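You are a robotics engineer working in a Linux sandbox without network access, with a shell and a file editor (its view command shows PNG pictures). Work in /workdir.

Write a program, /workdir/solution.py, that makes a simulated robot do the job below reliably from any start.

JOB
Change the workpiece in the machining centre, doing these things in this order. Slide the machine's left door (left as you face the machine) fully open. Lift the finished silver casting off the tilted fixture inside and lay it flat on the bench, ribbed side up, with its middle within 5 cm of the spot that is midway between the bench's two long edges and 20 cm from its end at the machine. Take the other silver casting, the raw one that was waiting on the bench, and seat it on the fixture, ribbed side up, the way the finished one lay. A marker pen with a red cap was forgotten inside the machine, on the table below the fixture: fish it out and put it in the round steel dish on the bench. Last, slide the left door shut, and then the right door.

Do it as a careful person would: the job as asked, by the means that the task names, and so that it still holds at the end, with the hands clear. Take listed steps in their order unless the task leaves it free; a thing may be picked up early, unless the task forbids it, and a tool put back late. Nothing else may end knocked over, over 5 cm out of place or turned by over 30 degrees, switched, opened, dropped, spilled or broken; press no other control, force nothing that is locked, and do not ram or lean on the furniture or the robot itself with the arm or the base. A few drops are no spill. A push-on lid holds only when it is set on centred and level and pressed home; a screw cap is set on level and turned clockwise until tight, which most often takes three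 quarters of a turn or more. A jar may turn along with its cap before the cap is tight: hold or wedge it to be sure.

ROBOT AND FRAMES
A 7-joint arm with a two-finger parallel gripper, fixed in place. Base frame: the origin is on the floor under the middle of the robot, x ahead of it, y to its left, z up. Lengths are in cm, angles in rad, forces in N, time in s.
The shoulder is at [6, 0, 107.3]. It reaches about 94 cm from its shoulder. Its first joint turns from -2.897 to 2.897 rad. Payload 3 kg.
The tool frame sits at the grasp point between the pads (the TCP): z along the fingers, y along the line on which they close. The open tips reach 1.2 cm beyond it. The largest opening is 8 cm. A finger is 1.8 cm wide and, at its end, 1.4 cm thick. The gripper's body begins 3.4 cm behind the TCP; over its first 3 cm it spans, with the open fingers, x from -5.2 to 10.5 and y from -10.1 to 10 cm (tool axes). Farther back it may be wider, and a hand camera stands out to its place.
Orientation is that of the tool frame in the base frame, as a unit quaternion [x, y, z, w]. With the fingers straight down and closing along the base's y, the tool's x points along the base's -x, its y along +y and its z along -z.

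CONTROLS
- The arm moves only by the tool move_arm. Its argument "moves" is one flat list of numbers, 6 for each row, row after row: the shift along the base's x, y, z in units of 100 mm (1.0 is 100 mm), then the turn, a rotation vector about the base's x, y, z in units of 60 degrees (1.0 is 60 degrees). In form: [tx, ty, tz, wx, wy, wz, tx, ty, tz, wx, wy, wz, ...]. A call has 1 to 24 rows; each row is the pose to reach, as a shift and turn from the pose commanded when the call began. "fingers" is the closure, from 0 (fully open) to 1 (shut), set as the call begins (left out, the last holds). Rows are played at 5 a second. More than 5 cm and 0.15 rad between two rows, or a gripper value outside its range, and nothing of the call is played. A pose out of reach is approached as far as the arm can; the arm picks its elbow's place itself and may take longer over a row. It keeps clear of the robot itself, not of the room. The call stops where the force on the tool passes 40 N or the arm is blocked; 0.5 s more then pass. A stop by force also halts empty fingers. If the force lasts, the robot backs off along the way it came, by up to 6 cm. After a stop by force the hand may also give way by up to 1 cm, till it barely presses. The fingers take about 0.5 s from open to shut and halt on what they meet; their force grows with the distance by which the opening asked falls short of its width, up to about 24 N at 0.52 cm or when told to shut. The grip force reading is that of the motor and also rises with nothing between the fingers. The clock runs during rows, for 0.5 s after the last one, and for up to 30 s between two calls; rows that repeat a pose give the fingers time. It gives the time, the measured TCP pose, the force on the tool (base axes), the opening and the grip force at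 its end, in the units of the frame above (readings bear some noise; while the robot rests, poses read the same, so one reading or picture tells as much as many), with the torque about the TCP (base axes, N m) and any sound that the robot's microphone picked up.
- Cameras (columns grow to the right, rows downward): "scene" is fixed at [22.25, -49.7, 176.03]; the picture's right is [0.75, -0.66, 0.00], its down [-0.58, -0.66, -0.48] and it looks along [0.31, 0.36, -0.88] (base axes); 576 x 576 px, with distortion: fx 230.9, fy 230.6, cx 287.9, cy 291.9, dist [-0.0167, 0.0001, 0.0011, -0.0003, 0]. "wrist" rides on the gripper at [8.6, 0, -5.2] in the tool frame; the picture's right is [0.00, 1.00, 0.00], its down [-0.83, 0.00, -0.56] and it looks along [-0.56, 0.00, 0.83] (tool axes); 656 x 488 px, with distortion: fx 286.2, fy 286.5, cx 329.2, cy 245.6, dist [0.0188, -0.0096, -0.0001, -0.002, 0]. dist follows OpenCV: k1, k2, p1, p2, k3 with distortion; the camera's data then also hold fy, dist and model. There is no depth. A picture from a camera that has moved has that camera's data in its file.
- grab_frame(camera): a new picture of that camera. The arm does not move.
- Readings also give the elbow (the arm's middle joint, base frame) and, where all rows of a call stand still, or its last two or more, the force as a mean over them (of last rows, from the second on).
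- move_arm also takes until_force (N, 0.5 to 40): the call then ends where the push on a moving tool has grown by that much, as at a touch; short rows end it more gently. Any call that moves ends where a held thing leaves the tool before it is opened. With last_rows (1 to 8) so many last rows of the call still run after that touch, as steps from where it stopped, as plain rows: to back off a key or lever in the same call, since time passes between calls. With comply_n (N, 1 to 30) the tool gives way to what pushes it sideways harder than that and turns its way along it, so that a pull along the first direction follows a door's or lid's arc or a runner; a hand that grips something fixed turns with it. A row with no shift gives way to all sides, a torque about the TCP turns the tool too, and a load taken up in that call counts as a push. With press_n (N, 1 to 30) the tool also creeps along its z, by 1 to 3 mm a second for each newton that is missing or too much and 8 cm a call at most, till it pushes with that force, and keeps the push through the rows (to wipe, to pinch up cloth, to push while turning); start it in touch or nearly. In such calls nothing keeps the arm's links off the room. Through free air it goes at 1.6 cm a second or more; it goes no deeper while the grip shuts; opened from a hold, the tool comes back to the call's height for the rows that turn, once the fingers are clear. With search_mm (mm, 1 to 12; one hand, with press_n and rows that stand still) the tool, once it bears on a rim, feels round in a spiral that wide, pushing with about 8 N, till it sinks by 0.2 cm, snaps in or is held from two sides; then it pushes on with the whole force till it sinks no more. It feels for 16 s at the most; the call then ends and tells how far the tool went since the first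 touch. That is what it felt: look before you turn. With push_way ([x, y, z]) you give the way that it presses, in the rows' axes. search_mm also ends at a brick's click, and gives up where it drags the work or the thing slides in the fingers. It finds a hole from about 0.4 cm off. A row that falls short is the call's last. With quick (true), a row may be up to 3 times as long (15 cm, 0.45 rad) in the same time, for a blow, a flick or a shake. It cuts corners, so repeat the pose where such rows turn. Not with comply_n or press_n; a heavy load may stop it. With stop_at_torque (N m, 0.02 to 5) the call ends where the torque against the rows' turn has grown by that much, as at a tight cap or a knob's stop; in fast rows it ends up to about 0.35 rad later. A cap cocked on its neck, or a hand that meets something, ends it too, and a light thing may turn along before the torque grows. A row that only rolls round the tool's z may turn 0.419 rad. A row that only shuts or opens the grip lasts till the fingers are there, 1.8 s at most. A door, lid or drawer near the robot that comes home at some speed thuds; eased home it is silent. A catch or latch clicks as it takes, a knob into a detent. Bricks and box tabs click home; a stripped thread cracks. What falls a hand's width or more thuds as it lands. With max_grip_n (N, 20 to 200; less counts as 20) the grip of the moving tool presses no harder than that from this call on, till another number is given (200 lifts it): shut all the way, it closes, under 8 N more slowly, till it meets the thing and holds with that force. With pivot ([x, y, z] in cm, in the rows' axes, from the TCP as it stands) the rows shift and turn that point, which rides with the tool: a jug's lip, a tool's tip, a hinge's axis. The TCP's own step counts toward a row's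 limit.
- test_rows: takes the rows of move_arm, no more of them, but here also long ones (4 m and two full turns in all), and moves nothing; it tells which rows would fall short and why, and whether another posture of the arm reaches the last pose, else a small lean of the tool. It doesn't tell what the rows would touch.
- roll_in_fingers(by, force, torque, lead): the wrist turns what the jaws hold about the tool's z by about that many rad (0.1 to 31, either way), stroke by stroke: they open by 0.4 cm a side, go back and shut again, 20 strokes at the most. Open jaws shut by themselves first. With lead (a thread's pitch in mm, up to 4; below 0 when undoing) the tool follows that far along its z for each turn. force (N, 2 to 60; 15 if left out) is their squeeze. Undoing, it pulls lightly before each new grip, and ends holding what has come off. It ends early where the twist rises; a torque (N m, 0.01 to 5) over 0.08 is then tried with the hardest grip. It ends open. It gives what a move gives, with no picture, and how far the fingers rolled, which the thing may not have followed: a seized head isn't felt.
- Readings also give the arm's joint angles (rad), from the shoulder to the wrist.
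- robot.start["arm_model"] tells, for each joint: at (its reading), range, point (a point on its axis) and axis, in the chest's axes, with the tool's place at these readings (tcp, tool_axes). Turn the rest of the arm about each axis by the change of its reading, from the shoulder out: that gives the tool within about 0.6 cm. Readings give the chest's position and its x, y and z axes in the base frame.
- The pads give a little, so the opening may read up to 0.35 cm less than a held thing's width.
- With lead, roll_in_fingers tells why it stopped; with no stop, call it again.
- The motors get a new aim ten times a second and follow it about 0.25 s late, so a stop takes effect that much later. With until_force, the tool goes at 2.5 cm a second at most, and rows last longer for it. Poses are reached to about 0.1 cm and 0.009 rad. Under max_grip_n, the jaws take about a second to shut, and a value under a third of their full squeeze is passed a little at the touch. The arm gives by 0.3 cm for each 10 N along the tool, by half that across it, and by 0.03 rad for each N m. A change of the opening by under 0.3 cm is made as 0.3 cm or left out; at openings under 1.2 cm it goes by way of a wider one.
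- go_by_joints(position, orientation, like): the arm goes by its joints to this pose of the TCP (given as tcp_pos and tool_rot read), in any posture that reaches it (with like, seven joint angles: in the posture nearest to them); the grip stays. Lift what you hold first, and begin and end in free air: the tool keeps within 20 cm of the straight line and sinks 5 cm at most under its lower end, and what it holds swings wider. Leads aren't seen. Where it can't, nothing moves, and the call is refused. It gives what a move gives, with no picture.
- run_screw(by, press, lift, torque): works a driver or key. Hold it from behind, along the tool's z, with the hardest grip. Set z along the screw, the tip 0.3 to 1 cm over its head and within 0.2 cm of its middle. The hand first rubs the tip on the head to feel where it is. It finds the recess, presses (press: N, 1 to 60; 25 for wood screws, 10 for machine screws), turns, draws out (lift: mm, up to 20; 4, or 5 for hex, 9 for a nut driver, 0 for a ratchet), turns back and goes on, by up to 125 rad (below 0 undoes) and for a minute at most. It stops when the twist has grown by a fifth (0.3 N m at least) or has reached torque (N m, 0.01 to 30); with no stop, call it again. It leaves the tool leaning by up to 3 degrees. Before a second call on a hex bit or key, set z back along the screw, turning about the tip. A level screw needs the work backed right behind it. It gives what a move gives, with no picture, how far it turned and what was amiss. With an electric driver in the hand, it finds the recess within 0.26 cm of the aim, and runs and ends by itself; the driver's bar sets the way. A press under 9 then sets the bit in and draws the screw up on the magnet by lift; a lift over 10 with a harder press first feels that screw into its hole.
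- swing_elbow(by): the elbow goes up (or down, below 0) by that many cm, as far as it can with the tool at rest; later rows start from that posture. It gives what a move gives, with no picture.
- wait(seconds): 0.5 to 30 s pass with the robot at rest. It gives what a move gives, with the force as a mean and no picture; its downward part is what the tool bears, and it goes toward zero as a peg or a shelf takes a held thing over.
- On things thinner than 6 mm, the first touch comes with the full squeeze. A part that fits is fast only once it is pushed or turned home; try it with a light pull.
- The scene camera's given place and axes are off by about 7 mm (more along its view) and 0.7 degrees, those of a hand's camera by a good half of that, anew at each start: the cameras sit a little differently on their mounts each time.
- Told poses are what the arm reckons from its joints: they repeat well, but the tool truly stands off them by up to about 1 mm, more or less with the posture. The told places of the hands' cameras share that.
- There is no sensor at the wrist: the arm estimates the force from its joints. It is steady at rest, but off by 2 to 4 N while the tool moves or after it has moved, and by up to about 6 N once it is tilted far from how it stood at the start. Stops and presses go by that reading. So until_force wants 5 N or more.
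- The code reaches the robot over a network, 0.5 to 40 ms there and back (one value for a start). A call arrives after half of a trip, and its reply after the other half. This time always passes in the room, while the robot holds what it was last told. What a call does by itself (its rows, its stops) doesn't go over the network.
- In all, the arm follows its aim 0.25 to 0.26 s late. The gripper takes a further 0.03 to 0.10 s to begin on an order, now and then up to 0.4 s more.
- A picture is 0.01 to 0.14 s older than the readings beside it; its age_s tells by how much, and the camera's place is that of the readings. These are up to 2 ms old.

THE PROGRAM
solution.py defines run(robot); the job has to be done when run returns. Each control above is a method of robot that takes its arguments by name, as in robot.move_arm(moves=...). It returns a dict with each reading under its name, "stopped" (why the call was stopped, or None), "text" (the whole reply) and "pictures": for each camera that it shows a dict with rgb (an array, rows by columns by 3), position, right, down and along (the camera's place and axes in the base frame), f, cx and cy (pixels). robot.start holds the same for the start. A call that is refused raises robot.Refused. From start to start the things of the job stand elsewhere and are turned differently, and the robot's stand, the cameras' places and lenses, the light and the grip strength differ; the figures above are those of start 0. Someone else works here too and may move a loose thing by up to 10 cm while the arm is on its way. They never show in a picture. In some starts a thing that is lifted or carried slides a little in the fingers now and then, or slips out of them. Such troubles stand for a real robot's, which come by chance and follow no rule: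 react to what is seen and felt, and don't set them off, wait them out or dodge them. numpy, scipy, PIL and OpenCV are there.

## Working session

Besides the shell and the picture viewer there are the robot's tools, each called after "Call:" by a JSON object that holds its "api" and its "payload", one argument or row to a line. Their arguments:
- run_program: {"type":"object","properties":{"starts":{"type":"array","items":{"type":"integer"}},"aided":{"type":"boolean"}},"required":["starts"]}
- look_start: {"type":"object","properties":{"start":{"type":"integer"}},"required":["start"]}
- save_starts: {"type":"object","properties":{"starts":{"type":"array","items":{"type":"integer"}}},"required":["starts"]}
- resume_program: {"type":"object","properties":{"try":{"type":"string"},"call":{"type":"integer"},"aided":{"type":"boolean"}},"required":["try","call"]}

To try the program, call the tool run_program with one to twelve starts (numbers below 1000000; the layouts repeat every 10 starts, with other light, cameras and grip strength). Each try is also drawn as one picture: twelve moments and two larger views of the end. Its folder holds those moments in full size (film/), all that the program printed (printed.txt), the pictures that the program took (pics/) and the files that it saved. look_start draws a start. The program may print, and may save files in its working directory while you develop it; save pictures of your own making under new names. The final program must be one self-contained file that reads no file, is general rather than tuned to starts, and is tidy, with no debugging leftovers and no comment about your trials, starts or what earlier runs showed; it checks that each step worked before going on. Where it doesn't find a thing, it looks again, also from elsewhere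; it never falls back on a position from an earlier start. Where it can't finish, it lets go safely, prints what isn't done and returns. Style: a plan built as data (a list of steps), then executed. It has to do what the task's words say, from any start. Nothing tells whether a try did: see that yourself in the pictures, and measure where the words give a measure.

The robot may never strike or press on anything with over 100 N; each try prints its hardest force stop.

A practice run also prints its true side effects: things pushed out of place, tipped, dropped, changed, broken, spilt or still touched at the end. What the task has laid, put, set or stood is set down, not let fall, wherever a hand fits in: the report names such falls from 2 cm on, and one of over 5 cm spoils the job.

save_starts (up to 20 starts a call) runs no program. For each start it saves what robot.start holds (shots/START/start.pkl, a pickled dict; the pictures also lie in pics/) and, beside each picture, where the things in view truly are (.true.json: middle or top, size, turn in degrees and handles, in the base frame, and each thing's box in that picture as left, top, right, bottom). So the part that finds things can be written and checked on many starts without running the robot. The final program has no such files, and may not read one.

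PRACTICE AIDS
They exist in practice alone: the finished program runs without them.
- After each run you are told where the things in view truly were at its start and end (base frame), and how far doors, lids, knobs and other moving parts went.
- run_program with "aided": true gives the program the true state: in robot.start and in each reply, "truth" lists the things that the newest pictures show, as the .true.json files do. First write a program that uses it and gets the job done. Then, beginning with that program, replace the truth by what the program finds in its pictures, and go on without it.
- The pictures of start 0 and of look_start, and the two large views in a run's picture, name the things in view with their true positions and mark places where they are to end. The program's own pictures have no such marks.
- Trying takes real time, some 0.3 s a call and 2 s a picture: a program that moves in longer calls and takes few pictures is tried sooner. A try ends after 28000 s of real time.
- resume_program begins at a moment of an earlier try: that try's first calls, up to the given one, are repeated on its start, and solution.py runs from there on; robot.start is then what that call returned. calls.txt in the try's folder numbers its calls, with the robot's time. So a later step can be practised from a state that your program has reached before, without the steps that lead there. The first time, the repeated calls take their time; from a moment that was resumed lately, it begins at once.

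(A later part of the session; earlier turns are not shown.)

```bash
cd /workdir; cat src/g_job.py
```

```text
# ------------------------------------------------------------------- the job

FINISHED, RAW, PEN = "finished casting", "raw casting", "pen"
FRONT, PORCH, OVER_BENCH = (-6, -19, 145), (-12, 22, 135), (-33, 38, 112)  # in the machine's frame
LOOK_ROUND = (-45, -20, -70, 10, -100)  # headings from the shoulder
SURVEY_VIEWS = [((-8, -21, 150), 0), ((5, -25, 150), 35), ((5, -21, 150), -35)]  # eye, roll
BENCH_VIEWS = [((-41, 24, 130), (-38, 58, 72)), ((-54, 22, 126), (-42, 56, 72))]  # eye, target
TABLE_VIEWS = [((11, 0, 122), (32, 0, 93)), ((8, 16, 122), (30, 12, 93)),
               ((6, -8, 124), (28, -10, 93))]
RING_GRIPS = [hand([2.54, -1.41, 0.9], yaw) for yaw in (264.5, 84.5)]  # astride the bore's wall
RING_WALL, RING_OPENING, PEN_WIDTH = (0.9, 1.65), 2.6, (1.3, 2.3)
CLAMP_CLEARANCE = 9.7
SAG = 0.9  # how far the arm gives when it takes up a casting's weight
ALL_ROUND = span(-180, 177, 3)
PEN_APPROACH = [shift(-4, 0, 12), shift(-5, 0, 2.6), shift(0, 0, 2.6)]
HAND_POINTS = np.vstack([
    shifts((-3.3, 3.3), span(-10.2, 10.2, 1.7), span(-10, -3.4, 1.1))[:, :3, 3],
    shifts((-5.2, 10.5), (-2.5, 0, 2.5), span(-10, -3.4, 2.2))[:, :3, 3],
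    *[circle(0, 0, z, 5.5, 2.5)[:, :3] for z in span(-30, -10, 2.5)]])


def require(condition, problem):
    if not condition:
        raise StepFailed(problem)


def within(value, limits):
    return limits[0] <= value <= limits[1]


def alike(A, B, distance, angle):
    return np.all(np.less(gap(A, B), (distance, angle)))


def raised(T, height):
    return shift(z=height) @ T


def leaned_into_reach(T):
    """A tool pose, tipped outward as far as it takes for the arm to reach it."""
    axis = toward(bearing(T[:3, 3]) - 90)
    for lean in np.radians(span(0, 30, 2)):
        leaned = pose(T[:3, 3], Rotation.from_rotvec(lean * axis).as_matrix() @ T[:3, :3])
        if reachable(leaned):
            return leaned
    raise StepFailed("a place on the bench is out of reach")


def last_push(T, place):
    """The shift that brings a casting near enough to a place, if it is not so yet."""
    way = (place - T[:3, 3]) * [1, 1, 0]
    return way - 1.8 * unit(way) if np.linalg.norm(way) > 2.8 else np.zeros(3)


class Job:
    """What has been seen so far, and the actions and checks that the plan is made of."""

    def __init__(self, robot):
        self.arm = Arm(robot)
        self.machine = self.seat = self.bench = self.dish = None
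        self.fixture_views = []
        self.sharpness = 0.0  # the share of a casting's edges that this camera shows
        self.doors = {LEFT: SHUT, RIGHT: OPEN}  # where to look for them first
        self.things = {}  # where the castings and the pen were last seen or left
        self.carried = self.held = None  # what is in the fingers, and its pose in the tool frame
        self.vacated = None  # where the raw casting lay
        self.trail = []  # the way back out of a tight place

    # Getting about

    def at(self, point):
        return apply(self.machine, point)

    def local(self, T):
        return inverse(self.machine) @ T

    def is_in_machine(self, T):
        return self.local(T)[0, 3] > 0

    def station(self, point, like=None):
        """The hand upright at a point of the machine's frame, its wrist turned as in a pose."""
        place = self.at(point)
        return hand(place, bearing(place) - (0 if like is None else wrist_turn(like)))

    def travel(self, T):
        """Move through free air, going round the front of the robot with the elbow up."""
        start, end = self.local(self.arm.tool)[1, 3], self.local(T)[1, 3]
        for point in (FRONT, PORCH, OVER_BENCH)[::1 if start < end else -1]:
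            if min(start, end) + 6 < point[1] < max(start, end) - 2:
                self.arm.move(self.station(point, like=T))
                self.arm.raise_elbow()
        self.arm.move(T)

    def go_in(self, *poses, step=3.0):
        for T in poses:
            self.trail.append(self.arm.tool)
            self.arm.move(T, step=step)

    def go_out(self, step=3.0, keep=0):
        while len(self.trail) > keep:
            self.arm.move(self.trail[-1], step=step)
            self.trail.pop()

    def look_from(self, eye, target, roll=0.0):
        self.travel(viewpoint(eye, target, roll))
        return self.arm.look()

    def convincing(self, quality):
        return quality > 0.72 * self.sharpness

    # Holding things

    def take_hold(self, name, T):
        self.carried, self.held = name, inverse(self.arm.tool) @ T
        self.arm.top_step = FREE_STEP if name == PEN else LOADED_STEP

    def lose_hold(self):
        self.things[self.carried] = self.arm.tool @ self.held
        self.carried = self.held = None
        self.arm.top_step = FREE_STEP

    def carrying(self, T):
        """The tool pose that has the held thing at a pose."""
        return T @ inverse(self.held)

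    def see_in_fingers(self):
        """Measure how the held thing now sits in the grip."""
        view, tool = self.arm.look(), self.arm.tool
        require(self.arm.squeezes, f"the {self.carried} is no longer in the fingers")
        if self.carried == PEN:
            T = pen_in_fingers(view, tool, self.held)
        else:
            T, quality = casting_in_fingers(view, tool, self.held)
            require(self.convincing(quality), "the casting in the fingers could not be made out")
        self.held = inverse(tool) @ T
        return view

    # The machine and its doors

    def spot_machine(self):
        """The machine's rough frame, from a look round with the arm drawn in."""
        way = bearing(self.arm.tool[:3, 3])
        self.arm.move(hand(SHOULDER + 22 * toward(way) + [0, 0, 40], way))
        for way in LOOK_ROUND:
            middle = np.append((SHOULDER + 78 * toward(way))[:2], SEAT[2, 3])
            view = self.arm.look_from(viewpoint(SHOULDER + 15 * toward(way) + [0, 0, 43], middle))
            rough, _ = search_casting(view, middle, 33, SEAT_TILT, way - 90 + span(-45, 45, 3))
            casting, quality = casting_near(view, rough, 1.0)
            if quality > 0.33:
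                return machine_under(casting)
        raise StepFailed("no casting was seen on the fixture")

    def survey_machine(self, views):
        machine, mount_error, quality = survey(views, self.machine)
        require(quality > 0.3, "the views of the fixture do not agree")
        self.machine, self.arm.mount_error = machine, mount_error
        self.seat = self.things[FINISHED] = machine @ SEAT
        return quality

    def find_machine(self):
        self.arm.set_jaws(OPENING)
        self.machine = self.spot_machine()
        self.trail = [self.arm.tool]
        views = [self.arm.look_from(viewpoint(self.at(eye), self.at(SEAT[:3, 3]), roll))
                 for eye, roll in SURVEY_VIEWS]
        self.sharpness, self.fixture_views = self.survey_machine(views), views
        self.go_out()

    def machine_is_found(self):
        return self.seat is not None

    def handle_grip(self, side, slid):
        """The hand turns with the door, to keep clear of what stands beside the opening."""
        return self.machine @ hand([0, handle_y(side, slid), 136.5], side * 0.85 * slid, 58)

    def see_door(self, side):
        """Look for a door until it is seen from straight before its handle."""
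        for guess in (self.doors[side], OPEN / 2, SHUT, OPEN):
            for _ in range(2):
                grip = self.handle_grip(side, guess)
                eye = grip[:3, 3] - 22 * toward(heading(grip[:3, 2])) + [0, 0, 6]
                slid, score = find_door(self.look_from(eye, grip[:3, 3] - [0, 0, 5]),
                                        self.machine, side)
                if score > 0.3 and abs(slid - guess) < 3:
                    self.doors[side] = slid
                    return slid
                guess = np.clip(slid, SHUT, OPEN)
        raise StepFailed("the door's handle was not found")

    def slide_door(self, side, end):
        """Take a door's handle loosely between the fingers and ease it up to its stop."""
        arm, slid = self.arm, self.see_door(side)
        way = 1 if end == OPEN else -1
        arm.raise_elbow()
        arm.set_jaws(5.5)
        arm.move(raised(backed(self.handle_grip(side, slid), 6), 5))
        self.go_in(self.handle_grip(side, slid), step=2)
        try:
            arm.set_jaws(2 * HANDLE_RADIUS + 0.7)
            if abs(end - slid) > 2:
                arm.move(self.handle_grip(side, end - 0.6 * way), step=1.1)
            arm.feel(self.handle_grip(side, end + 1.3 * way), 20, step=0.08)
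        finally:
            self.trail = [raised(backed(arm.tool, 6), 5)]
            self.doors[side] = abs(self.local(arm.tool)[1, 3]) - handle_y(LEFT, SHUT)
            arm.set_jaws(5.5)
        self.go_out()

    def door_is(self, side, end):
        return abs(self.see_door(side) - end) < 0.8

    # The bench

    def find_bench(self):
        for eye, target in BENCH_VIEWS:
            view = self.look_from(self.at(eye), self.at(target))
            bench, score = find_bench(view, self.machine @ BENCH_FROM_MACHINE)
            if score > 0.25:
                self.bench = bench
                self.see_casting_on_bench(RAW, view)
                self.see_dish(view)
                return

    def bench_is_found(self):
        return self.dish is not None

    def is_over_bench(self, T):
        x, y, _ = apply(inverse(self.bench), T[:3, 3])
        return x < 0 and abs(y) < BENCH_WIDTH / 2

    def bench_views(self, last_seen, first=None):
        """Pictures to look for a thing in: the one at hand, one from close by, then wide ones."""
        if first is not None:
            yield first
        if last_seen is not None and self.is_over_bench(last_seen):
            place = np.append(last_seen[:2, 3], BENCH_TOP + 2)
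            eye = SHOULDER + np.clip(radius(place) - 22, 40, 62) * toward(bearing(place))
            yield self.look_from(np.append(eye[:2], BENCH_TOP + 37), place)
        for eye, target in BENCH_VIEWS:
            yield self.look_from(self.at(eye), self.at(target))

    def castings_beside(self, name):
        """The castings on the bench, other than the one named."""
        return [T for other, T in self.things.items()
                if other not in (name, PEN, self.carried) and self.is_over_bench(T)]

    def see_casting_on_bench(self, name, view=None):
        middle = apply(self.bench, [-45, -10, HALF_THICKNESS])
        for view in self.bench_views(self.things.get(name), view):
            rough, _ = search_casting(view, middle, 48, 0, ALL_ROUND, self.castings_beside(name))
            T, quality = casting_near(view, rough, 1.0)
            if self.convincing(quality):
                self.things[name] = T
                return T
        raise StepFailed(f"the {name} was not found on the bench")

    def see_dish(self, view=None):
        for view in self.bench_views(self.dish, view):
            dish, score = find_dish(view, self.bench, self.castings_beside(None))
            if score > 0.42:
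                self.dish = dish
                return view
        raise StepFailed("the dish was not found")

    # Taking the castings

    def see_casting_on_fixture(self, name):
        for eye, roll in SURVEY_VIEWS[1:]:
            view = self.look_from(self.at(eye), self.seat[:3, 3], roll)
            rough, _ = search_casting(view, self.seat[:3, 3], 12, SEAT_TILT,
                                      heading(self.seat[:3, 0]) + span(-45, 45, 3))
            for guess, reach in ((self.seat, 1.0), (rough, 1.0), (self.seat, 3.0)):
                T, quality = casting_near(view, guess, reach)
                if self.convincing(quality):
                    self.things[name] = T
                    return T
        raise StepFailed(f"the {name} was not found on the fixture")

    def see_casting_below(self, name):
        view = self.arm.look()
        for reach in (1.0, 3.0):
            T, quality = casting_near(view, self.things[name], reach)
            if self.convincing(quality):
                self.things[name] = T
                return T
        raise StepFailed(f"the {name} is not where it was seen")

    def grip_casting(self, name, grip):
        """From above a casting, close in on it by eye and grip the whole wall of its bore."""
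        arm = self.arm
        self.go_in(backed(self.see_casting_below(name) @ grip, 2.8), step=2)
        casting = self.see_casting_below(name)
        arm.move(backed(casting @ grip, 2.4), step=1)
        arm.feel(backed(casting @ grip, -0.8), 8, step=0.15)
        require(gap(arm.tool, casting @ grip)[0] < 0.6, "the fingers did not get round the wall")
        require(within(arm.set_jaws(0), RING_WALL), "the fingers missed the bore's wall")
        self.take_hold(name, casting)

    def lift_casting(self, height):
        """Take the casting's weight before it moves, so that it does not drag on guide pins."""
        rows = [raised(self.arm.tool, SAG * t) for t in (1 / 3, 2 / 3, 1)]
        stopped = self.arm.play(rows + [backed(rows[-1], height * t) for t in eased(16)])
        require(not stopped, stopped)
        self.see_in_fingers()

    def way_to_fixture(self, T):
        """Poses from the porch in to above a tool pose on the fixture, passing over the clamps."""
        above = pose(CLAMP_CLEARANCE * self.seat[:3, 2]) @ T
        before = pose(self.machine[:3, :3] @ [-35, 5, 0]) @ above
        return [self.station(PORCH, like=T), before, above]

    def take_off_fixture(self, name):
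        arm, grip = self.arm, RING_GRIPS[0]
        casting = self.seat if self.fixture_views else self.see_casting_on_fixture(name)
        arm.set_jaws(RING_OPENING)
        porch, *way = self.way_to_fixture(casting @ grip)
        self.travel(porch)
        arm.raise_elbow()
        self.go_in(*way)
        if self.fixture_views:
            views, self.fixture_views = self.fixture_views + [arm.look()], []
            self.survey_machine(views)
        self.grip_casting(name, grip)
        self.lift_casting(6)
        self.trail = self.way_to_fixture(self.carrying(self.seat))
        self.go_out()

    def draw_nearer(self, name):
        """Hook the shut fingers into a casting's bore and draw it toward the robot."""
        arm, casting = self.arm, self.things[name]
        bore = apply(casting, [*BORE, 1.4])
        out = toward(bearing(bore))
        hook = leaned_into_reach(hand(bore - 1.8 * out, bearing(bore) + 180))
        distance = max(radius(apply(casting, RING_GRIPS[0][:3, 3])) - 76.5, 2) + 1.2
        arm.set_jaws(0)
        self.travel(raised(hook, 8))
        require(alike(self.see_casting_below(name), casting, 1.2, 5), f"the {name} has moved")
        self.trail = [arm.tool]
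        require(not arm.feel(hook, 10), "the fingers did not go into the bore")
        arm.move(pose(-distance * out) @ hook, step=0.8)
        arm.move(pose(out) @ arm.tool, step=1)
        self.trail = [raised(arm.tool, 10)]
        self.go_out()

    def take_off_bench(self, name):
        for _ in range(4):
            casting = self.see_casting_on_bench(name)
            grips = [G for G in RING_GRIPS if reachable(backed(casting @ G, -0.5))]
            if grips:
                break
            self.draw_nearer(name)
        require(grips, f"the {name} lies out of reach")
        self.arm.set_jaws(RING_OPENING)
        self.travel(backed(casting @ grips[0], 9))
        self.grip_casting(name, grips[0])
        self.vacated = self.things[name]
        self.lift_casting(3)
        self.trail = [raised(self.arm.tool, 15)]
        self.go_out()

    def take_casting(self, name):
        if self.carried:
            return
        if self.is_in_machine(self.things[name]):
            self.take_off_fixture(name)
        else:
            self.take_off_bench(name)

    # Setting the castings down

    def landing(self, place):
        """Where to lay the held casting: near a place, within reach and clear of the rest."""
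        others, now, options = self.castings_beside(None), self.arm.tool @ self.held, []
        along = turn("z", bearing(place))
        for short, aside, yaw in itertools.product(span(0, 9, 0.5), (-2, 0, 2), span(150, 230, 10)):
            T = flat(place + apply(along, [-short, aside, 0]), bearing(place) + yaw)
            if reachable(raised(self.carrying(T), -0.5)):
                room = min(room_beside(pose(push) @ T, others, self.dish)
                           for push in ([0, 0, 0], last_push(T, place)))
                cost = math.hypot(short, aside) + 0.01 * gap(now, T)[1] + 0.03 * abs(yaw - 185)
                options += [(cost - 2 * min(room, 3), T)] if room > 0.3 else []
        require(options, "the place on the bench is not free or out of reach")
        return min(options, key=lambda option: option[0])[1]

    def lay_on_bench(self, place):
        """Lay the held casting flat. If that is short of the place, the open fingers push it on."""
        arm = self.arm
        self.travel(raised(self.carrying(self.landing(place)), 14))
        self.see_in_fingers()
        casting = self.landing(place)
        down, push = self.carrying(casting), last_push(casting, place)
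        arm.move(raised(down, 14))
        self.go_in(raised(down, 2.5), step=2)
        arm.feel(raised(down, -0.6), 17, step=0.2)
        require(arm.tool[2, 3] < down[2, 3] + 1.0, "the casting met something above the bench")
        arm.set_jaws(RING_OPENING)
        self.lose_hold()
        if push.any():
            end = pose(push) @ arm.tool
            end[2, 3] = (casting @ RING_GRIPS[0])[2, 3] + 1.0
            arm.move(leaned_into_reach(end), step=0.4)
        arm.move(raised(arm.tool, 3), step=1)
        self.go_out()

    def seat_casting(self):
        """Lower the held casting between the guide pins, measuring it afresh on the way."""
        arm = self.arm
        self.travel(self.station(PORCH, like=self.carrying(self.seat)))
        arm.raise_elbow()
        self.see_in_fingers()
        self.go_in(*self.way_to_fixture(self.carrying(self.seat))[1:])
        self.see_in_fingers()
        self.go_in(self.carrying(self.seat @ shift(y=0.05, z=5)), step=1.5)
        self.see_in_fingers()
        for _ in range(3):
            arm.move(self.carrying(self.seat @ shift(y=0.05, z=4.5)), step=1)
            arm.feel(self.carrying(self.seat @ shift(z=-0.7)), 28, step=0.3)
            self.see_in_fingers()
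            if alike(arm.tool @ self.held, self.seat, 0.7, 4):
                arm.set_jaws(RING_OPENING)
                self.lose_hold()
                arm.move(backed(arm.tool, 3), step=1)
                self.trail.pop()
                return self.go_out()
            self.lift_casting(4)
        raise StepFailed("the casting did not go down onto its seat")

    def unload(self):
        self.take_casting(FINISHED)
        self.lay_on_bench(apply(self.bench, SPOT))

    def finished_lies_on_spot(self):
        if self.carried or not self.is_over_bench(self.things[FINISHED]):
            return False
        T = self.see_casting_on_bench(FINISHED)
        return np.linalg.norm(T[:3, 3] - apply(self.bench, SPOT)) < 4.2 and T[2, 2] > 0.998

    def load(self):
        self.take_casting(RAW)
        self.seat_casting()

    def raw_is_seated(self):
        if self.carried or not self.is_in_machine(self.things[RAW]):
            return False
        return alike(self.see_casting_on_fixture(RAW), self.seat, 0.6, 1.8)

    # The pen

    def see_pen_on_table(self):
        self.travel(self.station((-12, 0, 130)))
        self.trail = [self.arm.tool]
        for eye, target in TABLE_VIEWS:
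            view = self.arm.look_from(viewpoint(self.at(eye), self.at(target)))
            pen, score = find_pen(view, TABLE_TOP + PEN_RADIUS)
            if score > 0.9:
                return pen
        raise StepFailed("the pen was not found")

    def pen_grip(self, pen):
        """The grip that leaves the hand most room, and how askew it stands to the pen."""
        pen, options = self.local(pen), []
        for yaw, pitch, back in itertools.product(range(-50, 51, 5), (20, 25, 30, 35), (2.2, 4)):
            along = pen[:3, 0] * np.sign(pen[:3, 0] @ toward(yaw) + 1e-9)
            askew = abs(wrap(heading(along) - yaw))
            T = hand(pen[:3, 3] - back * along + [0, 0, 0.75], yaw, pitch)
            room = min(room_in_machine(apply(way @ T, HAND_POINTS))
                       for way in [np.eye(4), *PEN_APPROACH])
            if askew <= 58 and room > 0:
                options.append((min(room, 2.0) - (askew / 35) ** 2 - 0.2 * back, askew, T))
        require(options, "the hand has no room at the pen")
        _, askew, T = max(options, key=lambda option: option[0])
        return T, askew

    def take_pen_off_table(self):
        """Grip the pen. One that lies askew to the hand is first turned into line by the fingers."""
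        arm, pen = self.arm, self.see_pen_on_table()
        self.trail.append(arm.tool)
        for _ in range(8):
            grip, askew = self.pen_grip(pen)
            arm.set_jaws(OPENING)
            arm.move(self.machine @ PEN_APPROACH[0] @ grip, step=2)
            expected, (pen, score) = pen, find_pen(arm.look(), pen[2, 3])
            require(score > 0.9, "the pen is not where it was seen")
            if not alike(pen, expected, 1.2, 8):
                continue
            grip = pose((self.local(pen) - self.local(expected))[:3, 3]) @ grip
            self.go_in(*[self.machine @ way @ grip for way in PEN_APPROACH[1:]], step=1.2)
            self.trail.append(arm.tool)
            arm.feel(self.machine @ grip, 10)
            for width in span(2.5, 3 + askew / 20, 0.4)[::-1]:
                arm.set_jaws(width)
            if askew <= 25:
                return self.grip_pen(pen)
            arm.set_jaws(5.0)
            self.go_out(step=1.2, keep=2)
            pen, score = find_pen(arm.look(), pen[2, 3])
            require(score > 0.9, "the pen is not where it was turned")
        raise StepFailed("the pen did not come into line with the hand")

    def grip_pen(self, pen):
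        """Shut the fingers, which bring the pen into line, and come away with it."""
        arm = self.arm
        require(within(arm.set_jaws(0), PEN_WIDTH), "the fingers missed the pen")
        axis = np.cross(arm.tool[:3, 1], [0, 0, 1])
        middle = arm.tool[:3, 3] + axis * (axis @ (pen - arm.tool)[:3, 3])
        self.take_hold(PEN, flat([*middle[:2], pen[2, 3]], heading(axis)))
        self.go_out(step=1.5, keep=2)
        self.go_out()

    def laying_pen(self, place):
        """The tool pose that has the held pen level at a place, pointing along the bench."""
        return self.carrying(flat(place, heading(-np.sign(self.held[0, 0]) * self.bench[:3, 0])))

    def lay_pen(self, place):
        self.go_in(raised(self.laying_pen(place), 2), step=2)
        self.arm.feel(self.laying_pen(place), 8)
        self.arm.set_jaws(self.arm.jaws + 1.2)
        self.lose_hold()
        self.go_out(step=1.5)

    def put_pen_away(self):
        if not self.carried:
            self.take_pen_off_table()
        self.see_dish()
        self.see_in_fingers()
        self.travel(raised(self.laying_pen(apply(self.dish, ON_SWARF)), 9))
        self.dish, score = dish_near(self.see_in_fingers(), self.dish)
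        require(score > 0.33, "the dish is not where it was seen")
        self.lay_pen(apply(self.dish, ON_SWARF))

    def pen_is_in_dish(self):
        if self.carried or PEN not in self.things:
            return False
        pen, score = find_pen(self.see_dish(), BENCH_TOP + DISH_HEIGHT)
        return score > 0.5 and np.linalg.norm((pen - self.dish)[:2, 3]) < 3.5

    # After trouble

    def recover(self):
        """Back out to free air, leaving the fingers shut only on a thing that they carry."""
        self.arm.rest()
        if self.carried and not self.arm.squeezes:
            self.lose_hold()
        if self.arm.squeezes and not self.carried:
            self.arm.set_jaws(self.arm.jaws + 1.5)
        self.go_out(step=1.5)

    def let_go_safely(self):
        """Set down what is held where it came from, or on the bench where room has been made."""
        self.recover()
        if self.carried == FINISHED and self.vacated is None:
            self.seat_casting()
        elif self.carried == PEN:
            place = np.append(self.vacated[:2, 3], BENCH_TOP + PEN_RADIUS + 1)
            self.travel(raised(self.laying_pen(place), 15))
            self.lay_pen(place)
        elif self.carried:
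            self.lay_on_bench(self.vacated[:3, 3])


Step = collections.namedtuple("Step", "what act check arguments", defaults=[()])

PLAN = [
    Step("find the machine", Job.find_machine, Job.machine_is_found),
    Step("open the left door", Job.slide_door, Job.door_is, (LEFT, OPEN)),
    Step("find the bench, the raw casting and the dish", Job.find_bench, Job.bench_is_found),
    Step("lay the finished casting on the bench", Job.unload, Job.finished_lies_on_spot),
    Step("seat the raw casting on the fixture", Job.load, Job.raw_is_seated),
    Step("put the pen in the dish", Job.put_pen_away, Job.pen_is_in_dish),
    Step("shut the left door", Job.slide_door, Job.door_is, (LEFT, SHUT)),
    Step("shut the right door", Job.slide_door, Job.door_is, (RIGHT, SHUT)),
]
TRIES = 5


def perform(job, step, troubles):
    """Do a step until its check holds. Tells whether it came to that."""
    for attempt in range(TRIES):
        try:
            if attempt:
                job.recover()
                if step.check(job, *step.arguments):
                    return True
            step.act(job, *step.arguments)
            require(step.check(job, *step.arguments), "the check after it did not hold")
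            return True
        except troubles as trouble:
            print(f"Trouble with '{step.what}': {trouble}")
    return False


def run(robot):
    job, troubles = Job(robot), (StepFailed, robot.Refused)
    for index, step in enumerate(PLAN):
        if not perform(job, step, troubles):
            try:
                job.let_go_safely()
            except troubles as trouble:
                print(f"Trouble with letting go: {trouble}")
            print("Not done:", "; ".join(left.what for left in PLAN[index:]) + ".")
            return
    print("The job is done.")
```

```bash
cd /workdir; cat src/b_vision.py src/c_casting.py
```

```text
# -------------------------------------------------------------------- vision
# A shape is an array of points on a thing's edges: x, y, z and the edge's direction.

def circle(x, y, z, radius, spacing):
    a = np.linspace(0, 2 * math.pi, max(8, round(2 * math.pi * radius / spacing)), endpoint=False)
    cos, sin = np.cos(a), np.sin(a)
    return np.c_[x + radius * cos, y + radius * sin, z + 0 * a, -sin, cos, 0 * a]


def line(a, b, spacing):
    a, b = np.array(a, float), np.array(b, float)
    count = max(1, round(np.linalg.norm(b - a) / spacing))
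    t = (np.arange(count)[:, None] + 0.5) / count
    return np.c_[a + t * (b - a), np.tile(unit(b - a), (count, 1))]


class View:
    """A picture with its camera."""

    def __init__(self, picture, jaws=None):
        self.rgb = np.asarray(picture["rgb"], np.float32)
        self.grey = np.log(self.rgb.mean(axis=2) + 12)
        axes = np.column_stack([picture[k] for k in ("right", "down", "along")])
        self.told = pose(picture["position"], Rotation.from_matrix(axes).as_matrix())
        self.place = self.told
        self.focal = np.array([picture["f"], picture.get("fy", picture["f"])])
        self.middle = np.array([picture["cx"], picture["cy"]])
        self.dist = np.array(picture.get("dist", [0] * 5), float)
        self.free = np.zeros(self.grey.shape, np.uint8)
        self.free[3:-3, 3:-3] = 1
        if jaws is not None:
            self.hide_fingers(jaws)
        self.fields = {}

    def hide_fingers(self, jaws):
        for side in (-1, 1):
            outline = [(jaws * 14 - 22, 334), (jaws * 14 + 62, 334), (jaws * 25 + 135, 488),
                       (jaws * 22, 488), (jaws * 14 - 18, 420)]
            corners = [(self.middle[0] + side * x, y) for x, y in outline]
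            cv2.fillPoly(self.free, [np.int32(corners)], 0)

    def corrected(self, mount_error):
        self.place = self.told @ twist(mount_error)
        return self

    def project(self, points):
        c = (points - self.place[:3, 3]) @ self.place[:3, :3]
        depth = np.maximum(c[..., 2], 1e-3)
        x, y = np.clip(c[..., 0] / depth, -2, 2), np.clip(c[..., 1] / depth, -2, 2)
        k1, k2, p1, p2, k3 = self.dist
        r = x * x + y * y
        g = 1 + r * (k1 + r * (k2 + r * k3))
        return self.middle + self.focal * np.stack(
            [x * g + 2 * p1 * x * y + p2 * (r + 2 * x * x),
             y * g + p1 * (r + 2 * y * y) + 2 * p2 * x * y], axis=-1)

    def cast(self, pixel, height):
        """The point at a height that a pixel shows, leaving distortion aside."""
        ray = self.place[:3, :3] @ np.append((pixel - self.middle) / self.focal, 1)
        return self.place[:3, 3] + ray * (height - self.place[2, 3]) / min(ray[2], -1e-3)

    def scale(self, point):
        """Pixels per cm at a point."""
        return self.focal[0] / np.linalg.norm(point - self.place[:3, 3])

    @staticmethod
    def sample(image, pixels):
        at = pixels.reshape(-1, 2).astype(np.float32)
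        rows = np.pad(at, ((0, -len(at) % 1024), (0, 0))).reshape(-1, 1024, 2)
        values = cv2.remap(image, rows, None, cv2.INTER_LINEAR).reshape(rows.size // 2, -1)
        return values[:len(at)].reshape(pixels.shape[:-1] + image.shape[2:])

    def sees(self, pixels):
        return self.sample(self.free, pixels) > 0

    def thinned(self, T, shape):
        """Those of a shape's points that spread evenly over the picture."""
        pixels = self.project(apply(T, shape[:, :3]))
        seen = self.sees(pixels) | (not self.sees(pixels).any())
        return shape[seen][np.unique(pixels[seen] // 12, axis=0, return_index=True)[1]]

    def edges_at(self, poses, shape):
        """Where a shape's edge points fall in the picture, and their normals there."""
        R, t = poses[..., :3, :3], poses[..., None, :3, 3]
        points = shape[:, :3] @ np.swapaxes(R, -1, -2) + t
        tangents = shape[:, 3:] @ np.swapaxes(R, -1, -2)
        pixels = self.project(points)
        along = self.project(points + 0.02 * tangents) - pixels + 1e-9
        return pixels, unit(along[..., ::-1] * [1, -1])

    def edge_field(self, blur):
        """Strength and doubled direction of the edges, so that their sign does not count."""
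        if blur not in self.fields:
            smooth = cv2.GaussianBlur(self.grey, (0, 0), max(0.7, blur / 2))
            gx, gy = (cv2.Sobel(smooth, -1, dx, 1 - dx, scale=1 / 8) for dx in (1, 0))
            norm = gx * gx + gy * gy + (0.03 / max(1, blur / 2)) ** 2
            field = np.dstack([gx * gx - gy * gy, 2 * gx * gy]) / norm[..., None]
            self.fields[blur] = cv2.GaussianBlur(field * self.free[..., None], (0, 0), blur)
        return self.fields[blur]

    def match(self, poses, shape, blur):
        """How well the picture's edges bear out the shape at each pose (up to 1)."""
        scores = []
        for some in np.array_split(poses, 1 + len(poses) * len(shape) // 200000):
            pixels, n = self.edges_at(some, shape)
            field = self.sample(self.edge_field(blur), pixels)
            agree = (field[..., 0] * (n[..., 0] ** 2 - n[..., 1] ** 2)
                     + field[..., 1] * 2 * n[..., 0] * n[..., 1])
            scores.append(agree.mean(axis=1))
        return np.concatenate(scores)

    def measure(self, T, shape, reach):
        """The nearest clear edge, within reach pixels, for each of the shape's points."""
        pixels, n = self.edges_at(T, shape)
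        seen = self.sees(pixels)
        steps = span(-reach - 1, reach + 1, 0.5)
        across = pixels[:, None] + steps[:, None] * n[:, None]
        along = (n[:, ::-1] * [1, -1])[:, None]
        profile = sum(self.sample(self.grey, across + k * along) for k in (-1, 0, 1)) / 3
        slope = np.abs(profile[:, 2:] - profile[:, :-2])
        peak = (slope[:, 1:-1] >= slope[:, :-2]) & (slope[:, 1:-1] > slope[:, 2:])
        merit = np.sqrt(slope[:, 1:-1]) * peak * np.exp(-(steps[2:-2] / reach) ** 2)
        best, i = merit.argmax(axis=1) + 1, np.arange(len(pixels))
        left, top, right = slope[i, best - 1], slope[i, best], slope[i, best + 1]
        offset = steps[best + 1] + 0.25 * (right - left) / np.maximum(2 * top - left - right, 1e-6)
        found = seen & (merit.max(axis=1) > 0) & (top > 0.035)
        return shape[found, :3], (pixels + offset[:, None] * n)[found], n[found], seen.sum()

    def misfit(self, T, measured):
        points, pixels, normals, _ = measured
        return ((self.project(apply(T, points)) - pixels) * normals).sum(axis=1)

    def share(self, T, measured, tolerance):
        """The share of the points in view that lie on an edge."""
        return (np.abs(self.misfit(T, measured)) < tolerance).sum() / max(measured[3], 1)


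def peaks(scores, count):
    """Indices of the best local maxima of a grid of scores."""
    tops = np.flatnonzero(scores == maximum_filter(scores, 5))
    return tops[np.argsort(-scores.ravel()[tops])[:count]]


def away_from(poses, others):
    """Which of the poses lie well away from all the others."""
    return np.all([np.linalg.norm(poses[:, :3, 3] - T[:3, 3], axis=1) > 12 for T in others], axis=0)


def fit_pose(view, shape, T, reaches):
    """Draw a pose onto the picture's edges. Returns it and the share of points that fit."""
    for reach in reaches:
        measured = view.measure(T, shape, reach)
        if len(measured[0]) < 40:
            return T, 0.0
        step = least_squares(lambda s: view.misfit(T @ twist(s), measured), np.zeros(6),
                             loss="cauchy", f_scale=reach / 4, x_scale=[1, 1, 1, 0.1, 0.1, 0.1])
        T = T @ twist(step.x)
    return T, view.share(T, measured, reach / 3)


# --------------------------------------------------------------- the casting
# Its frame lies at the middle of its bounding box, with z out of the ribbed side.

HALF_THICKNESS = 1.5
BORE = (-1.91, -0.98)
OUTLINE = np.array([
    (-2.36, 16.16), (-0.34, 16.16), (0.66, 12.03), (8.39, 6.01), (13.44, 4.88), (17.89, -2.76),
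    (17.87, -6.44), (14.95, -8.42), (8.07, -9.96), (8.07, -13.93), (3.6, -16.25), (-0.86, -16.25),
    (-2.65, -12.58), (-8.69, -7.59), (-13.75, -4.96), (-17.86, -4.55)])
BOLT_HOLES = [
    (-1.23, 14.82), (-0.02, 10.83), (4.09, 7.83), (7.9, 4.75), (12.59, 3.73), (16.6, -4.35),
    (14.9, -7.04), (7.0, -9.27), (6.7, -13.17), (3.11, -10.79), (-1.52, -11.81), (-7.74, -6.71),
    (-15.87, -3.61), (-11.36, 2.0), (-6.43, 8.81), (8.91, -3.96)]
BORE_RINGS = [(3.9, 1.45), (5.01, 1.48), (7.89, 1.08), (8.41, 0.88)]  # radius, z
CUPS = [  # x, y, z, radii
    (12.31, -0.96, 1.26, (2.78, 3.3)), (1.08, -14.02, 1.31, (1.02, 1.64)),
    (-0.71, -10.48, 0.65, (0.53, 1.02))]
RIBS = [  # from, to, z, half width
    ((6.0, -5.16), (15.5, -4.97), 1.03, 0.27), ((6.0, -7.02), (13.5, -7.31), 0.42, 0.15),
    ((4.15, -8.31), (5.03, -14.31), 0.84, 0.15),
    *[(BORE + 5.3 * toward(a)[:2], BORE + 7.2 * toward(a)[:2], 0.62, 0.15)
      for a in 17.25 + 45 * np.arange(8)]]


def wall_edges(a, b, z, offsets, spacing):
    a, b = np.append(a, z), np.append(b, z)
    normal = np.cross([0, 0, 1.0], unit(b - a))
    return [line(a + d * normal, b + d * normal, spacing) for d in offsets]


def casting_shape(spacing):
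    parts = [circle(*BORE, z, r, spacing) for r, z in BORE_RINGS]
    parts += [circle(x, y, 1.24, r, spacing * 0.6) for x, y in BOLT_HOLES for r in (0.34, 0.91)]
    parts += [circle(x, y, z, r, spacing) for x, y, z, radii in CUPS for r in radii]
    for a, b in zip(OUTLINE, np.roll(OUTLINE, -1, axis=0)):
        parts += wall_edges(a, b, 1.21, (0, -0.65), spacing)
    for a, b, z, half in RIBS:
        parts += wall_edges(a, b, z, (-half, half), spacing)
    return np.vstack(parts)


CASTING = casting_shape(0.45)
CASTING_SPARSE = CASTING[::4]
BORE_ONLY = np.vstack([circle(0, 0, z, r, 1.5) for r, z in BORE_RINGS])
FROM_BORE = shift(-BORE[0], -BORE[1])
RIM = np.vstack([line((*a, 0), (*b, 0), 1.0)[:, :3]
                 for a, b in zip(OUTLINE, np.roll(OUTLINE, -1, axis=0))])


def settle_casting(view, T):
    """Fit the casting from a pose that is within a few millimetres."""
    pixels = view.scale(T[:3, 3])
    return fit_pose(view, CASTING, T, [max(2.0, k * pixels) for k in (0.35, 0.25, 0.15, 0.12)])


def best_casting(view, poses, expected, blur):
    """Climb from the poses that the picture bears out best, and fit the casting from the top."""
    shape, chance = view.thinned(expected, CASTING), np.random.default_rng(0)
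    for blur in np.maximum(blur / np.array([1, 1.5, 2, 3]), 1.0):
        best = poses[np.argsort(-view.match(poses, shape, blur))[:30]]
        spread = blur / view.scale(expected[:3, 3]) * np.repeat([0.75, 0.1], 3)
        poses = combine(best, [np.eye(4), *map(twist, chance.normal(size=(80, 6)) * spread)])
    best = poses[np.argsort(-view.match(poses, shape, blur))[:4]]
    return max((settle_casting(view, T) for T in best), key=lambda fit: fit[1])


def search_casting(view, middle, reach, tilt, yaws, others=()):
    """The casting within reach of a place: first its bore, then its turn. Returns pose and score."""
    lean = turn("x", tilt)
    area = span(-reach, reach, 0.6)
    places = pose(middle) @ shifts(area, area, [apply(lean, [*BORE, 0])[2]])
    slopes = np.arange(yaws[0] + 10, yaws[-1], 20) if tilt else [0]
    scores = np.max([view.match(places @ turn("z", a) @ lean, BORE_ONLY, 1.5) for a in slopes], 0)
    bores = places[peaks((scores * away_from(places, others)).reshape(len(area), -1), 8)]
    poses = combine(bores, turns("z", yaws), lean @ FROM_BORE)
    found = []
    for T in poses[np.argsort(-view.match(poses, CASTING_SPARSE, 1.5))[:5]]:
        near = span(-0.6, 0.6, 0.3)
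        close = combine(pose(T[:3, 3]), shifts(near, near), turns("z", span(-2, 2, 1)),
                        pose([0, 0, 0], T[:3, :3]))
        scores = view.match(close, CASTING, 0.7)
        found.append((close[scores.argmax()], scores.max()))
    return max(found, key=lambda fit: fit[1])


def casting_near(view, T, reach):
    """The casting within about reach cm of a pose, and twice as many degrees."""
    near, tilts = span(-reach, reach, reach / 4), span(-2 * reach, 2 * reach, 2 * reach)
    poses = combine(T, shifts(near, near, near[::2]), turns("z", tilts), turns("x", tilts))
    return best_casting(view, poses, T, reach / 6 * view.scale(T[:3, 3]))


def casting_in_fingers(view, tool, held):
    """The casting in the grip, where it may have swung, sunk or slid along its ring."""
    swings = combine(turns("y", span(-24, 24, 3)),
                     shifts(span(-0.4, 0.4, 0.2), [0], span(-0.3, 1.2, 0.3)))
    along_ring = combine(inverse(FROM_BORE), turns("z", span(-15, 15, 2)), FROM_BORE)
    poses = combine(tool, swings, held, along_ring)
    below_camera = ((view.place[:3, 3] - poses[:, :3, 3]) * poses[:, :3, 2]).sum(axis=1) > 4
    return best_casting(view, poses[below_camera], tool @ held, 6.0)
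```

```bash
cd /workdir; cat src/d_machine.py src/e_bench.py; cat dev/t25.py; cat dev/sum.sh dev/lg.sh dev/res.py; cat dev/lib.py
```

```text
# --------------------------------------------------------------- the machine
# Its frame lies on the floor, midway between the handles of the shut doors,
# with x into the machine and y to the left.

SEAT_TILT = 35.0
SEAT = shift(49.2, 8.05, 125.5) @ turn("z", -90) @ turn("x", SEAT_TILT)
MOUNT_SPREAD = np.array([0.5, 0.5, 0.5, 0.007, 0.007, 0.007])
LEFT, RIGHT = 1, -1
SHUT, OPEN = 0.0, 44.8
HANDLE_RADIUS = 1.1
DOOR_EDGES = [(4.4, -5.8), (4.7, -3.8), (5.6, 9.1)]  # about the handle, y away from the other door
TABLE_TOP = 92.0
PLATE = shift(36.9, 6.0, 100.5) @ turn("y", -SEAT_TILT)
OBSTACLES = [  # boxes: frame, lowest corner, highest corner
    (PLATE, (0, -29, -3), (60, 29, 0)),  # the fixture's plate
    (PLATE, (1.5, -9.5, 0), (12, 1.5, 21)),  # its front clamp
    (np.eye(4), (27.2, -50, 80), (90, 50, TABLE_TOP - 1)),  # the table
    (np.eye(4), (5, -50, 70), (27.2, 50, 87.5)),  # the way cover
    (np.eye(4), (12.5, -60, 80), (90, -22.8, 134)),  # the rotary drive
    (np.eye(4), (27.2, 36, 80), (90, 60, 134))]  # its tailstock


def machine_under(casting):
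    """The machine's frame, given the casting on its fixture."""
    return flat([*casting[:2, 3], 0], heading(casting[:3, 0]) + 90) @ shift(*-SEAT[:2, 3])


def survey(views, machine):
    """Fit the machine's frame and the hand camera's mount to views of the seated casting."""
    def unpack(x):
        for view in views:
            view.corrected(x[:6] * MOUNT_SPREAD)
        askew = twist(np.r_[0, 0, x[6] * 0.05, x[7:9] * 0.003, 0])
        return pose([x[9], x[10], 0]) @ machine @ turn("z", x[11]) @ SEAT @ askew

    def misfit(x):
        casting = unpack(x)
        errors = np.concatenate([view.misfit(casting, m) for view, m in zip(views, measured)])
        return np.r_[np.sign(errors) * np.sqrt(np.log1p((errors / 0.5) ** 2)) / 3, x[:9]]

    x, fits = np.zeros(12), [casting_near(view, machine @ SEAT, 2.5)[0] for view in views]
    for _ in range(3):
        measured = [view.measure(T, CASTING, 2.0) for view, T in zip(views, fits)]
        x = least_squares(misfit, x).x
        fits = [unpack(x)] * len(views)
    quality = min(view.share(fits[0], m, 0.7) for view, m in zip(views, measured))
    return machine_under(fits[0]), x[:6] * MOUNT_SPREAD, quality


def handle_y(side, slid):
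    return side * (6.0 + slid)


def find_door(view, machine, side):
    """How far a door is slid open, and how well the picture bears that out."""
    flank = HANDLE_RADIUS * toward(heading(machine[:3, :3].T @ view.place[:3, 2]) + 90)[:2]
    uprights = [flank, -flank, *[(x, side * y) for x, y in DOOR_EDGES]]
    shape = np.vstack([line((*xy, 121), (*xy, 137), 0.5) for xy in uprights])
    slides = span(SHUT - 1.5, OPEN + 1.5, 0.05)
    scores = view.match(combine(machine, shifts([0], handle_y(side, slides))), shape, 1.5)
    return slides[scores.argmax()], scores.max()


def room_in_machine(points):
    """The least distance from points, given in the machine's frame, to what stands inside it."""
    room = np.inf
    for frame, low, high in OBSTACLES:
        local = apply(inverse(frame), points)
        beyond = np.maximum(np.subtract(low, local), np.subtract(local, high))
        distance = np.linalg.norm(np.maximum(beyond, 0), axis=1) + np.minimum(beyond.max(axis=1), 0)
        room = min(room, distance.min())
    return room


# ------------------------------------------------- the bench, the dish, the pen
# The bench's frame lies on its top, at the middle of its end at the machine, with x off that end.

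BENCH_TOP, BENCH_WIDTH = 72.0, 76.0
BENCH_FROM_MACHINE = shift(-13.0, 66.0, BENCH_TOP)  # the middle of the area searched for it
SPOT = np.array([-20.0, 0.0, HALF_THICKNESS])
DISH_RADIUS, DISH_HEIGHT = 7.45, 4.2
DISH = np.vstack([circle(0, 0, DISH_HEIGHT, DISH_RADIUS, 0.8), circle(0, 0, 1.2, 6.45, 1.6)])
ON_SWARF = (0, 0, DISH_HEIGHT + 0.4)  # where a pen lies on what is in the dish
PEN_LENGTH, PEN_RADIUS, END_RADIUS = 13.5, 0.9, 0.84
CAP_MIDDLE = 4.35  # a pen's frame lies at its middle, with x toward its cap


def patch(along, across):
    return np.array(list(itertools.product(along, across)))


CAP, BARREL = span(2.3, 6.4, 0.82), span(-5.6, 1.5, 1.18)
PEN_PATCHES = [  # 0 for red or 1 for white, weight, places along and across the pen
    (0, 1.0, patch([*CAP, -6.4], (-0.55, 0, 0.55))),
    (0, -0.5, patch(CAP, (-1.35, 1.35))),
    (0, -0.5, patch((-7.2, -5.6, 1.5, 7.2), (-0.4, 0, 0.4))),
    (1, 0.4, patch(BARREL, (-0.55, 0, 0.55))),
    (1, -0.4, patch(BARREL, (-1.35, 1.35)))]


def find_bench(view, guess):
    """The bench's frame from its end and its two long edges, and the weakest one's score."""
    half = BENCH_WIDTH / 2
    edges = [line((0, -half, 0), (0, half, 0), 2.5), line((0, -half, 0), (-50, -half, 0), 1.7),
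             line((0, half, 0), (-50, half, 0), 1.7)]
    for reach, angle, blur in ((16, 8, 3.0), (1.6, 1.0, 1.0)):
        near = span(-reach, reach, reach / 16)
        poses = combine(guess, shifts(near, near), turns("z", span(-angle, angle, angle / 5)))
        guess = poses[view.match(poses, np.vstack(edges), blur).argmax()]
    return guess, min(view.match(guess[None], edge, 1.0)[0] for edge in edges)


def dish_near(view, T):
    """The dish within a centimetre of a pose, and its score."""
    near = span(-1, 1, 0.1)
    poses = combine(T, shifts(near, near))
    scores = view.match(poses, DISH, max(0.7, 0.1 * view.scale(T[:3, 3])))
    return poses[scores.argmax()], scores.max()


def find_dish(view, bench, castings):
    """The dish anywhere on the bench's nearer half, and its score."""
    xs, ys = span(-70, 0, 0.5), span(-BENCH_WIDTH / 2, BENCH_WIDTH / 2, 0.5)
    poses = combine(bench, shifts(xs, ys))
    scores = (view.match(poses, DISH, 2.0) * away_from(poses, castings)).reshape(len(xs), len(ys))
    return max((dish_near(view, T) for T in poses[peaks(scores, 4)]), key=lambda fit: fit[1])


def room_beside(casting, others, dish):
    """The least distance on the bench from a casting to other castings and to the dish."""
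    outline = np.float32(apply(casting, RIM)[:, :2])
    points = [(p, 0.0) for T in others for p in apply(T, RIM[::2])] + [(dish[:3, 3], DISH_RADIUS)]
    return min(-cv2.pointPolygonTest(outline, tuple(p[:2]), True) - r for p, r in points)


def pen_colours(view):
    """How red and how white each pixel is."""
    rgb = cv2.GaussianBlur(view.rgb, (0, 0), 0.8)
    red = (rgb[..., 0] - rgb[..., 1:].max(axis=2)) / (rgb[..., 0] + 15)
    return np.clip(red * 2.5 - 0.25, 0, 1), np.log(rgb.min(axis=2) + 12)


def best_pen(view, poses):
    """The one of the poses at which the picture looks most like the pen, and its score."""
    colours = pen_colours(view)
    middle, along = poses[:, None, :3, 3], poses[:, None, :3, 0]
    across = unit(np.cross(along, middle - view.place[:3, 3]))
    scores = np.zeros((2, len(poses)))
    for colour, weight, places in PEN_PATCHES:
        pixels = view.project(middle + places[:, :1] * along + places[:, 1:] * across)
        pixels = np.clip(pixels, 0, np.array(view.grey.shape[::-1]) - 1)
        scores[colour] += weight * view.sample(colours[colour], pixels).mean(axis=1)
    total = scores[0] + np.minimum(scores[1], scores[0])
    return poses[total.argmax()], total.max()


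def find_pen(view, height):
    """The pen lying level at a height, from the red patches in a picture."""
    red = np.uint8(pen_colours(view)[0] > 0.5) * view.free
    _, _, stats, middles = cv2.connectedComponentsWithStats(red)
    caps = [view.cast(p, height) for p in middles[1:][stats[1:, cv2.CC_STAT_AREA] > 20]]
    if not caps:
        return None, 0.0
    near = span(-1, 1, 0.5)
    T, _ = best_pen(view, combine([pose(cap) for cap in caps], shifts(near, near),
                                  turns("z", span(0, 355, 5)), shift(-CAP_MIDDLE)))
    near = span(-0.6, 0.6, 0.1)
    return best_pen(view, combine(T, shifts(near, near), turns("z", span(-6, 6, 1))))


def pen_in_fingers(view, tool, held):
    """The pen in the grip, which may have swung or slid, from the red end that faces the camera."""
    expected = tool @ held
    axis = expected[:3, 0] * np.sign(expected[:3, 0] @ view.place[:3, 2])
    red = np.uint8(pen_colours(view)[0] > 0.5)
    red[:, np.abs(np.arange(red.shape[1]) - view.middle[0]) > 130] = 0
    _, size, _, pixel = cv2.minMaxLoc(cv2.distanceTransform(red, cv2.DIST_L2, 5))
    if size < 15 or axis @ unit(tool[:3, 3] - view.place[:3, 3]) < 0.96:
        return expected
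    end = apply(view.place, np.append(pixel - view.middle, view.focal[0]) * END_RADIUS / size)
    pinch = expected[:3, 3] + axis * (axis @ (tool - expected)[:3, 3])
    along = unit(pinch - end + axis * max(0, 3 - axis @ (pinch - end)))
    swing = Rotation.from_rotvec(np.cross(axis, along)).as_matrix()
    return pose(end + PEN_LENGTH / 2 * along, swing @ expected[:3, :3])

from lib import *
def grip_for(pen):
    options=[]
    for yaw, pitch, back in itertools.product(range(-50, 51, 10), (15,20, 25, 30, 35,40), (2.2, 4, 5.6)):
        along = pen[:3, 0] * np.sign(pen[:3, 0] @ toward(yaw) + 1e-9)
        askew = abs(wrap(heading(along) - yaw))
        if askew>58: continue
        T = hand(pen[:3, 3] - back * along + [0, 0, 0.75], yaw, pitch)
        P=apply(T,HAND_POINTS)
        r0=min(room_in_machine(P),room_in_machine(P+[0,0,2.6]))
        if r0<=0: continue
        for slope in (20,40,60):
            way=11*np.array([-math.sin(math.radians(slope)),0,math.cos(math.radians(slope))])
            room=min(r0,room_in_machine(np.vstack([P+[0,0,2.6]+t*way for t in (0.3,0.6,1)])))
            if room>0: options.append((min(room, 2.0) - (askew / 35) ** 2 - 0.2 * back-0.01*slope, room,yaw,pitch,back,slope,askew))
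    return max(options) if options else None
t=time.time()
for h in (0,45,90,135):
    print('heading',h)
    for X in (29,31,33,35,37,39):
        print(X,' '.join(('%4.1f'%g[1] if g else '  --') for Y in (-20,-16,-12,-8,-4,0,4,8,12,16,20) for g in [grip_for(flat([X,Y,92.9],h))]))
print((time.time()-t)/264)
for p in [(30.3,-2.9,90),(32.1,-7.5,43),(32.5,1,-41),(29.9,.1,138),(33.1,11.7,223),(30.9,3.6,-69),(32.1,9.1,43),(32.6,1.9,-42),(33.2,10.6,172),(29.5,-11.6,-82),(36.7,2,184)]:
    print(p,np.array(grip_for(flat([p[0],p[1],92.9],p[2]))))
#!/bin/bash
# sum.sh run-prefix : troubles, slides and truth changes
for d in /workdir/runs/$1_start*; do echo "--- $(basename $d) grip $(grep -m1 -oE 'w 1\.[23][0-9]* [0-9.]+' $d/log.txt)"; grep -E '^!!|sound|heard' $d/log.txt | cut -c1-170; grep -E 'held:|==' $d/log.txt | awk '/==/{if(s)print "   z:",s; s=""} /held/{gsub(/[][]/," "); s=s" "$7"/"$10}END{if(s)print "   z:",s}'; done
#!/bin/bash
# lg.sh run [from [to]] : log without waits/pictures/joints
awk -v a="${2:-0}" -v b="${3:-9999}" '/^  #/{n=substr($1,2)+0} n>=a && n<=b' /workdir/runs/$1/log.txt | grep -v -E '^  #[0-9]+ (wait|picture|swing)' | sed -E 's/ q \[[^]]*\] el \[[^]]*\]//; s/ q \[[^]]*\]//; s/move_ //; s/, / /g; s/ +/ /g' | cut -c1-150
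# res.py run first [last]: writes dev/r.py to resume at PLAN[first]
import sys,pickle,base64
run,k=sys.argv[1],int(sys.argv[2]); last=int(sys.argv[3]) if len(sys.argv)>3 else 99
b=open('/workdir/runs/%s/state%d.pkl'%(run,k),'rb').read()
import re
call=[int(l.split()[-1]) for l in open('/workdir/runs/%s/log.txt'%run) if l.startswith('==')]
st=pickle.loads(b)
open('/workdir/dev/r.py','w').write('import base64\nSTATE=_pk.loads(base64.b64decode(%r)); CALL0=%d\nPLAN=PLAN[%d:%d]\n'%(base64.b64encode(b),st['_call'],k,last+1))
print('resume at call',st['_call'])
import pickle,sys,glob,json,time
for f in sorted(glob.glob('/workdir/src/[a-z]_*.py')): exec(compile(open(f).read(),f,'exec'))
np.set_printoptions(precision=2,suppress=True,linewidth=170)
L=lambda f:pickle.load(open('/workdir/runs/'+f+'.pkl','rb'))
def six(D): return np.r_[D[:3,3],np.degrees(rotation_between(np.eye(4),D))]
CAL=pickle.load(open('/workdir/dev/cal.pkl','rb'))
def MF(r):
    c=L(r+'/w005')['truth']['timing cover casting']['centre']
    return flat([c[0],c[1],0],-45)@shift(-49.2,-8.05)
def V(r,i):
    p=L(r+'/w%03d'%i); return View(p,p['width']).corrected(CAL[r][1] if r in CAL else p['mount'])
def ortho(v,T,half,ppc):
    g=(np.arange(int(2*half*ppc))+0.5)/ppc-half
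    X,Y=np.meshgrid(g,-g); P=apply(T,np.dstack([X,Y,0*X]))
    return v.sample(v.rgb,v.project(P))
def show(S,name='a'): cv2.imwrite('/workdir/v/%s.png'%name,np.clip(S,0,255)[:,:,::-1].astype(np.uint8))
```

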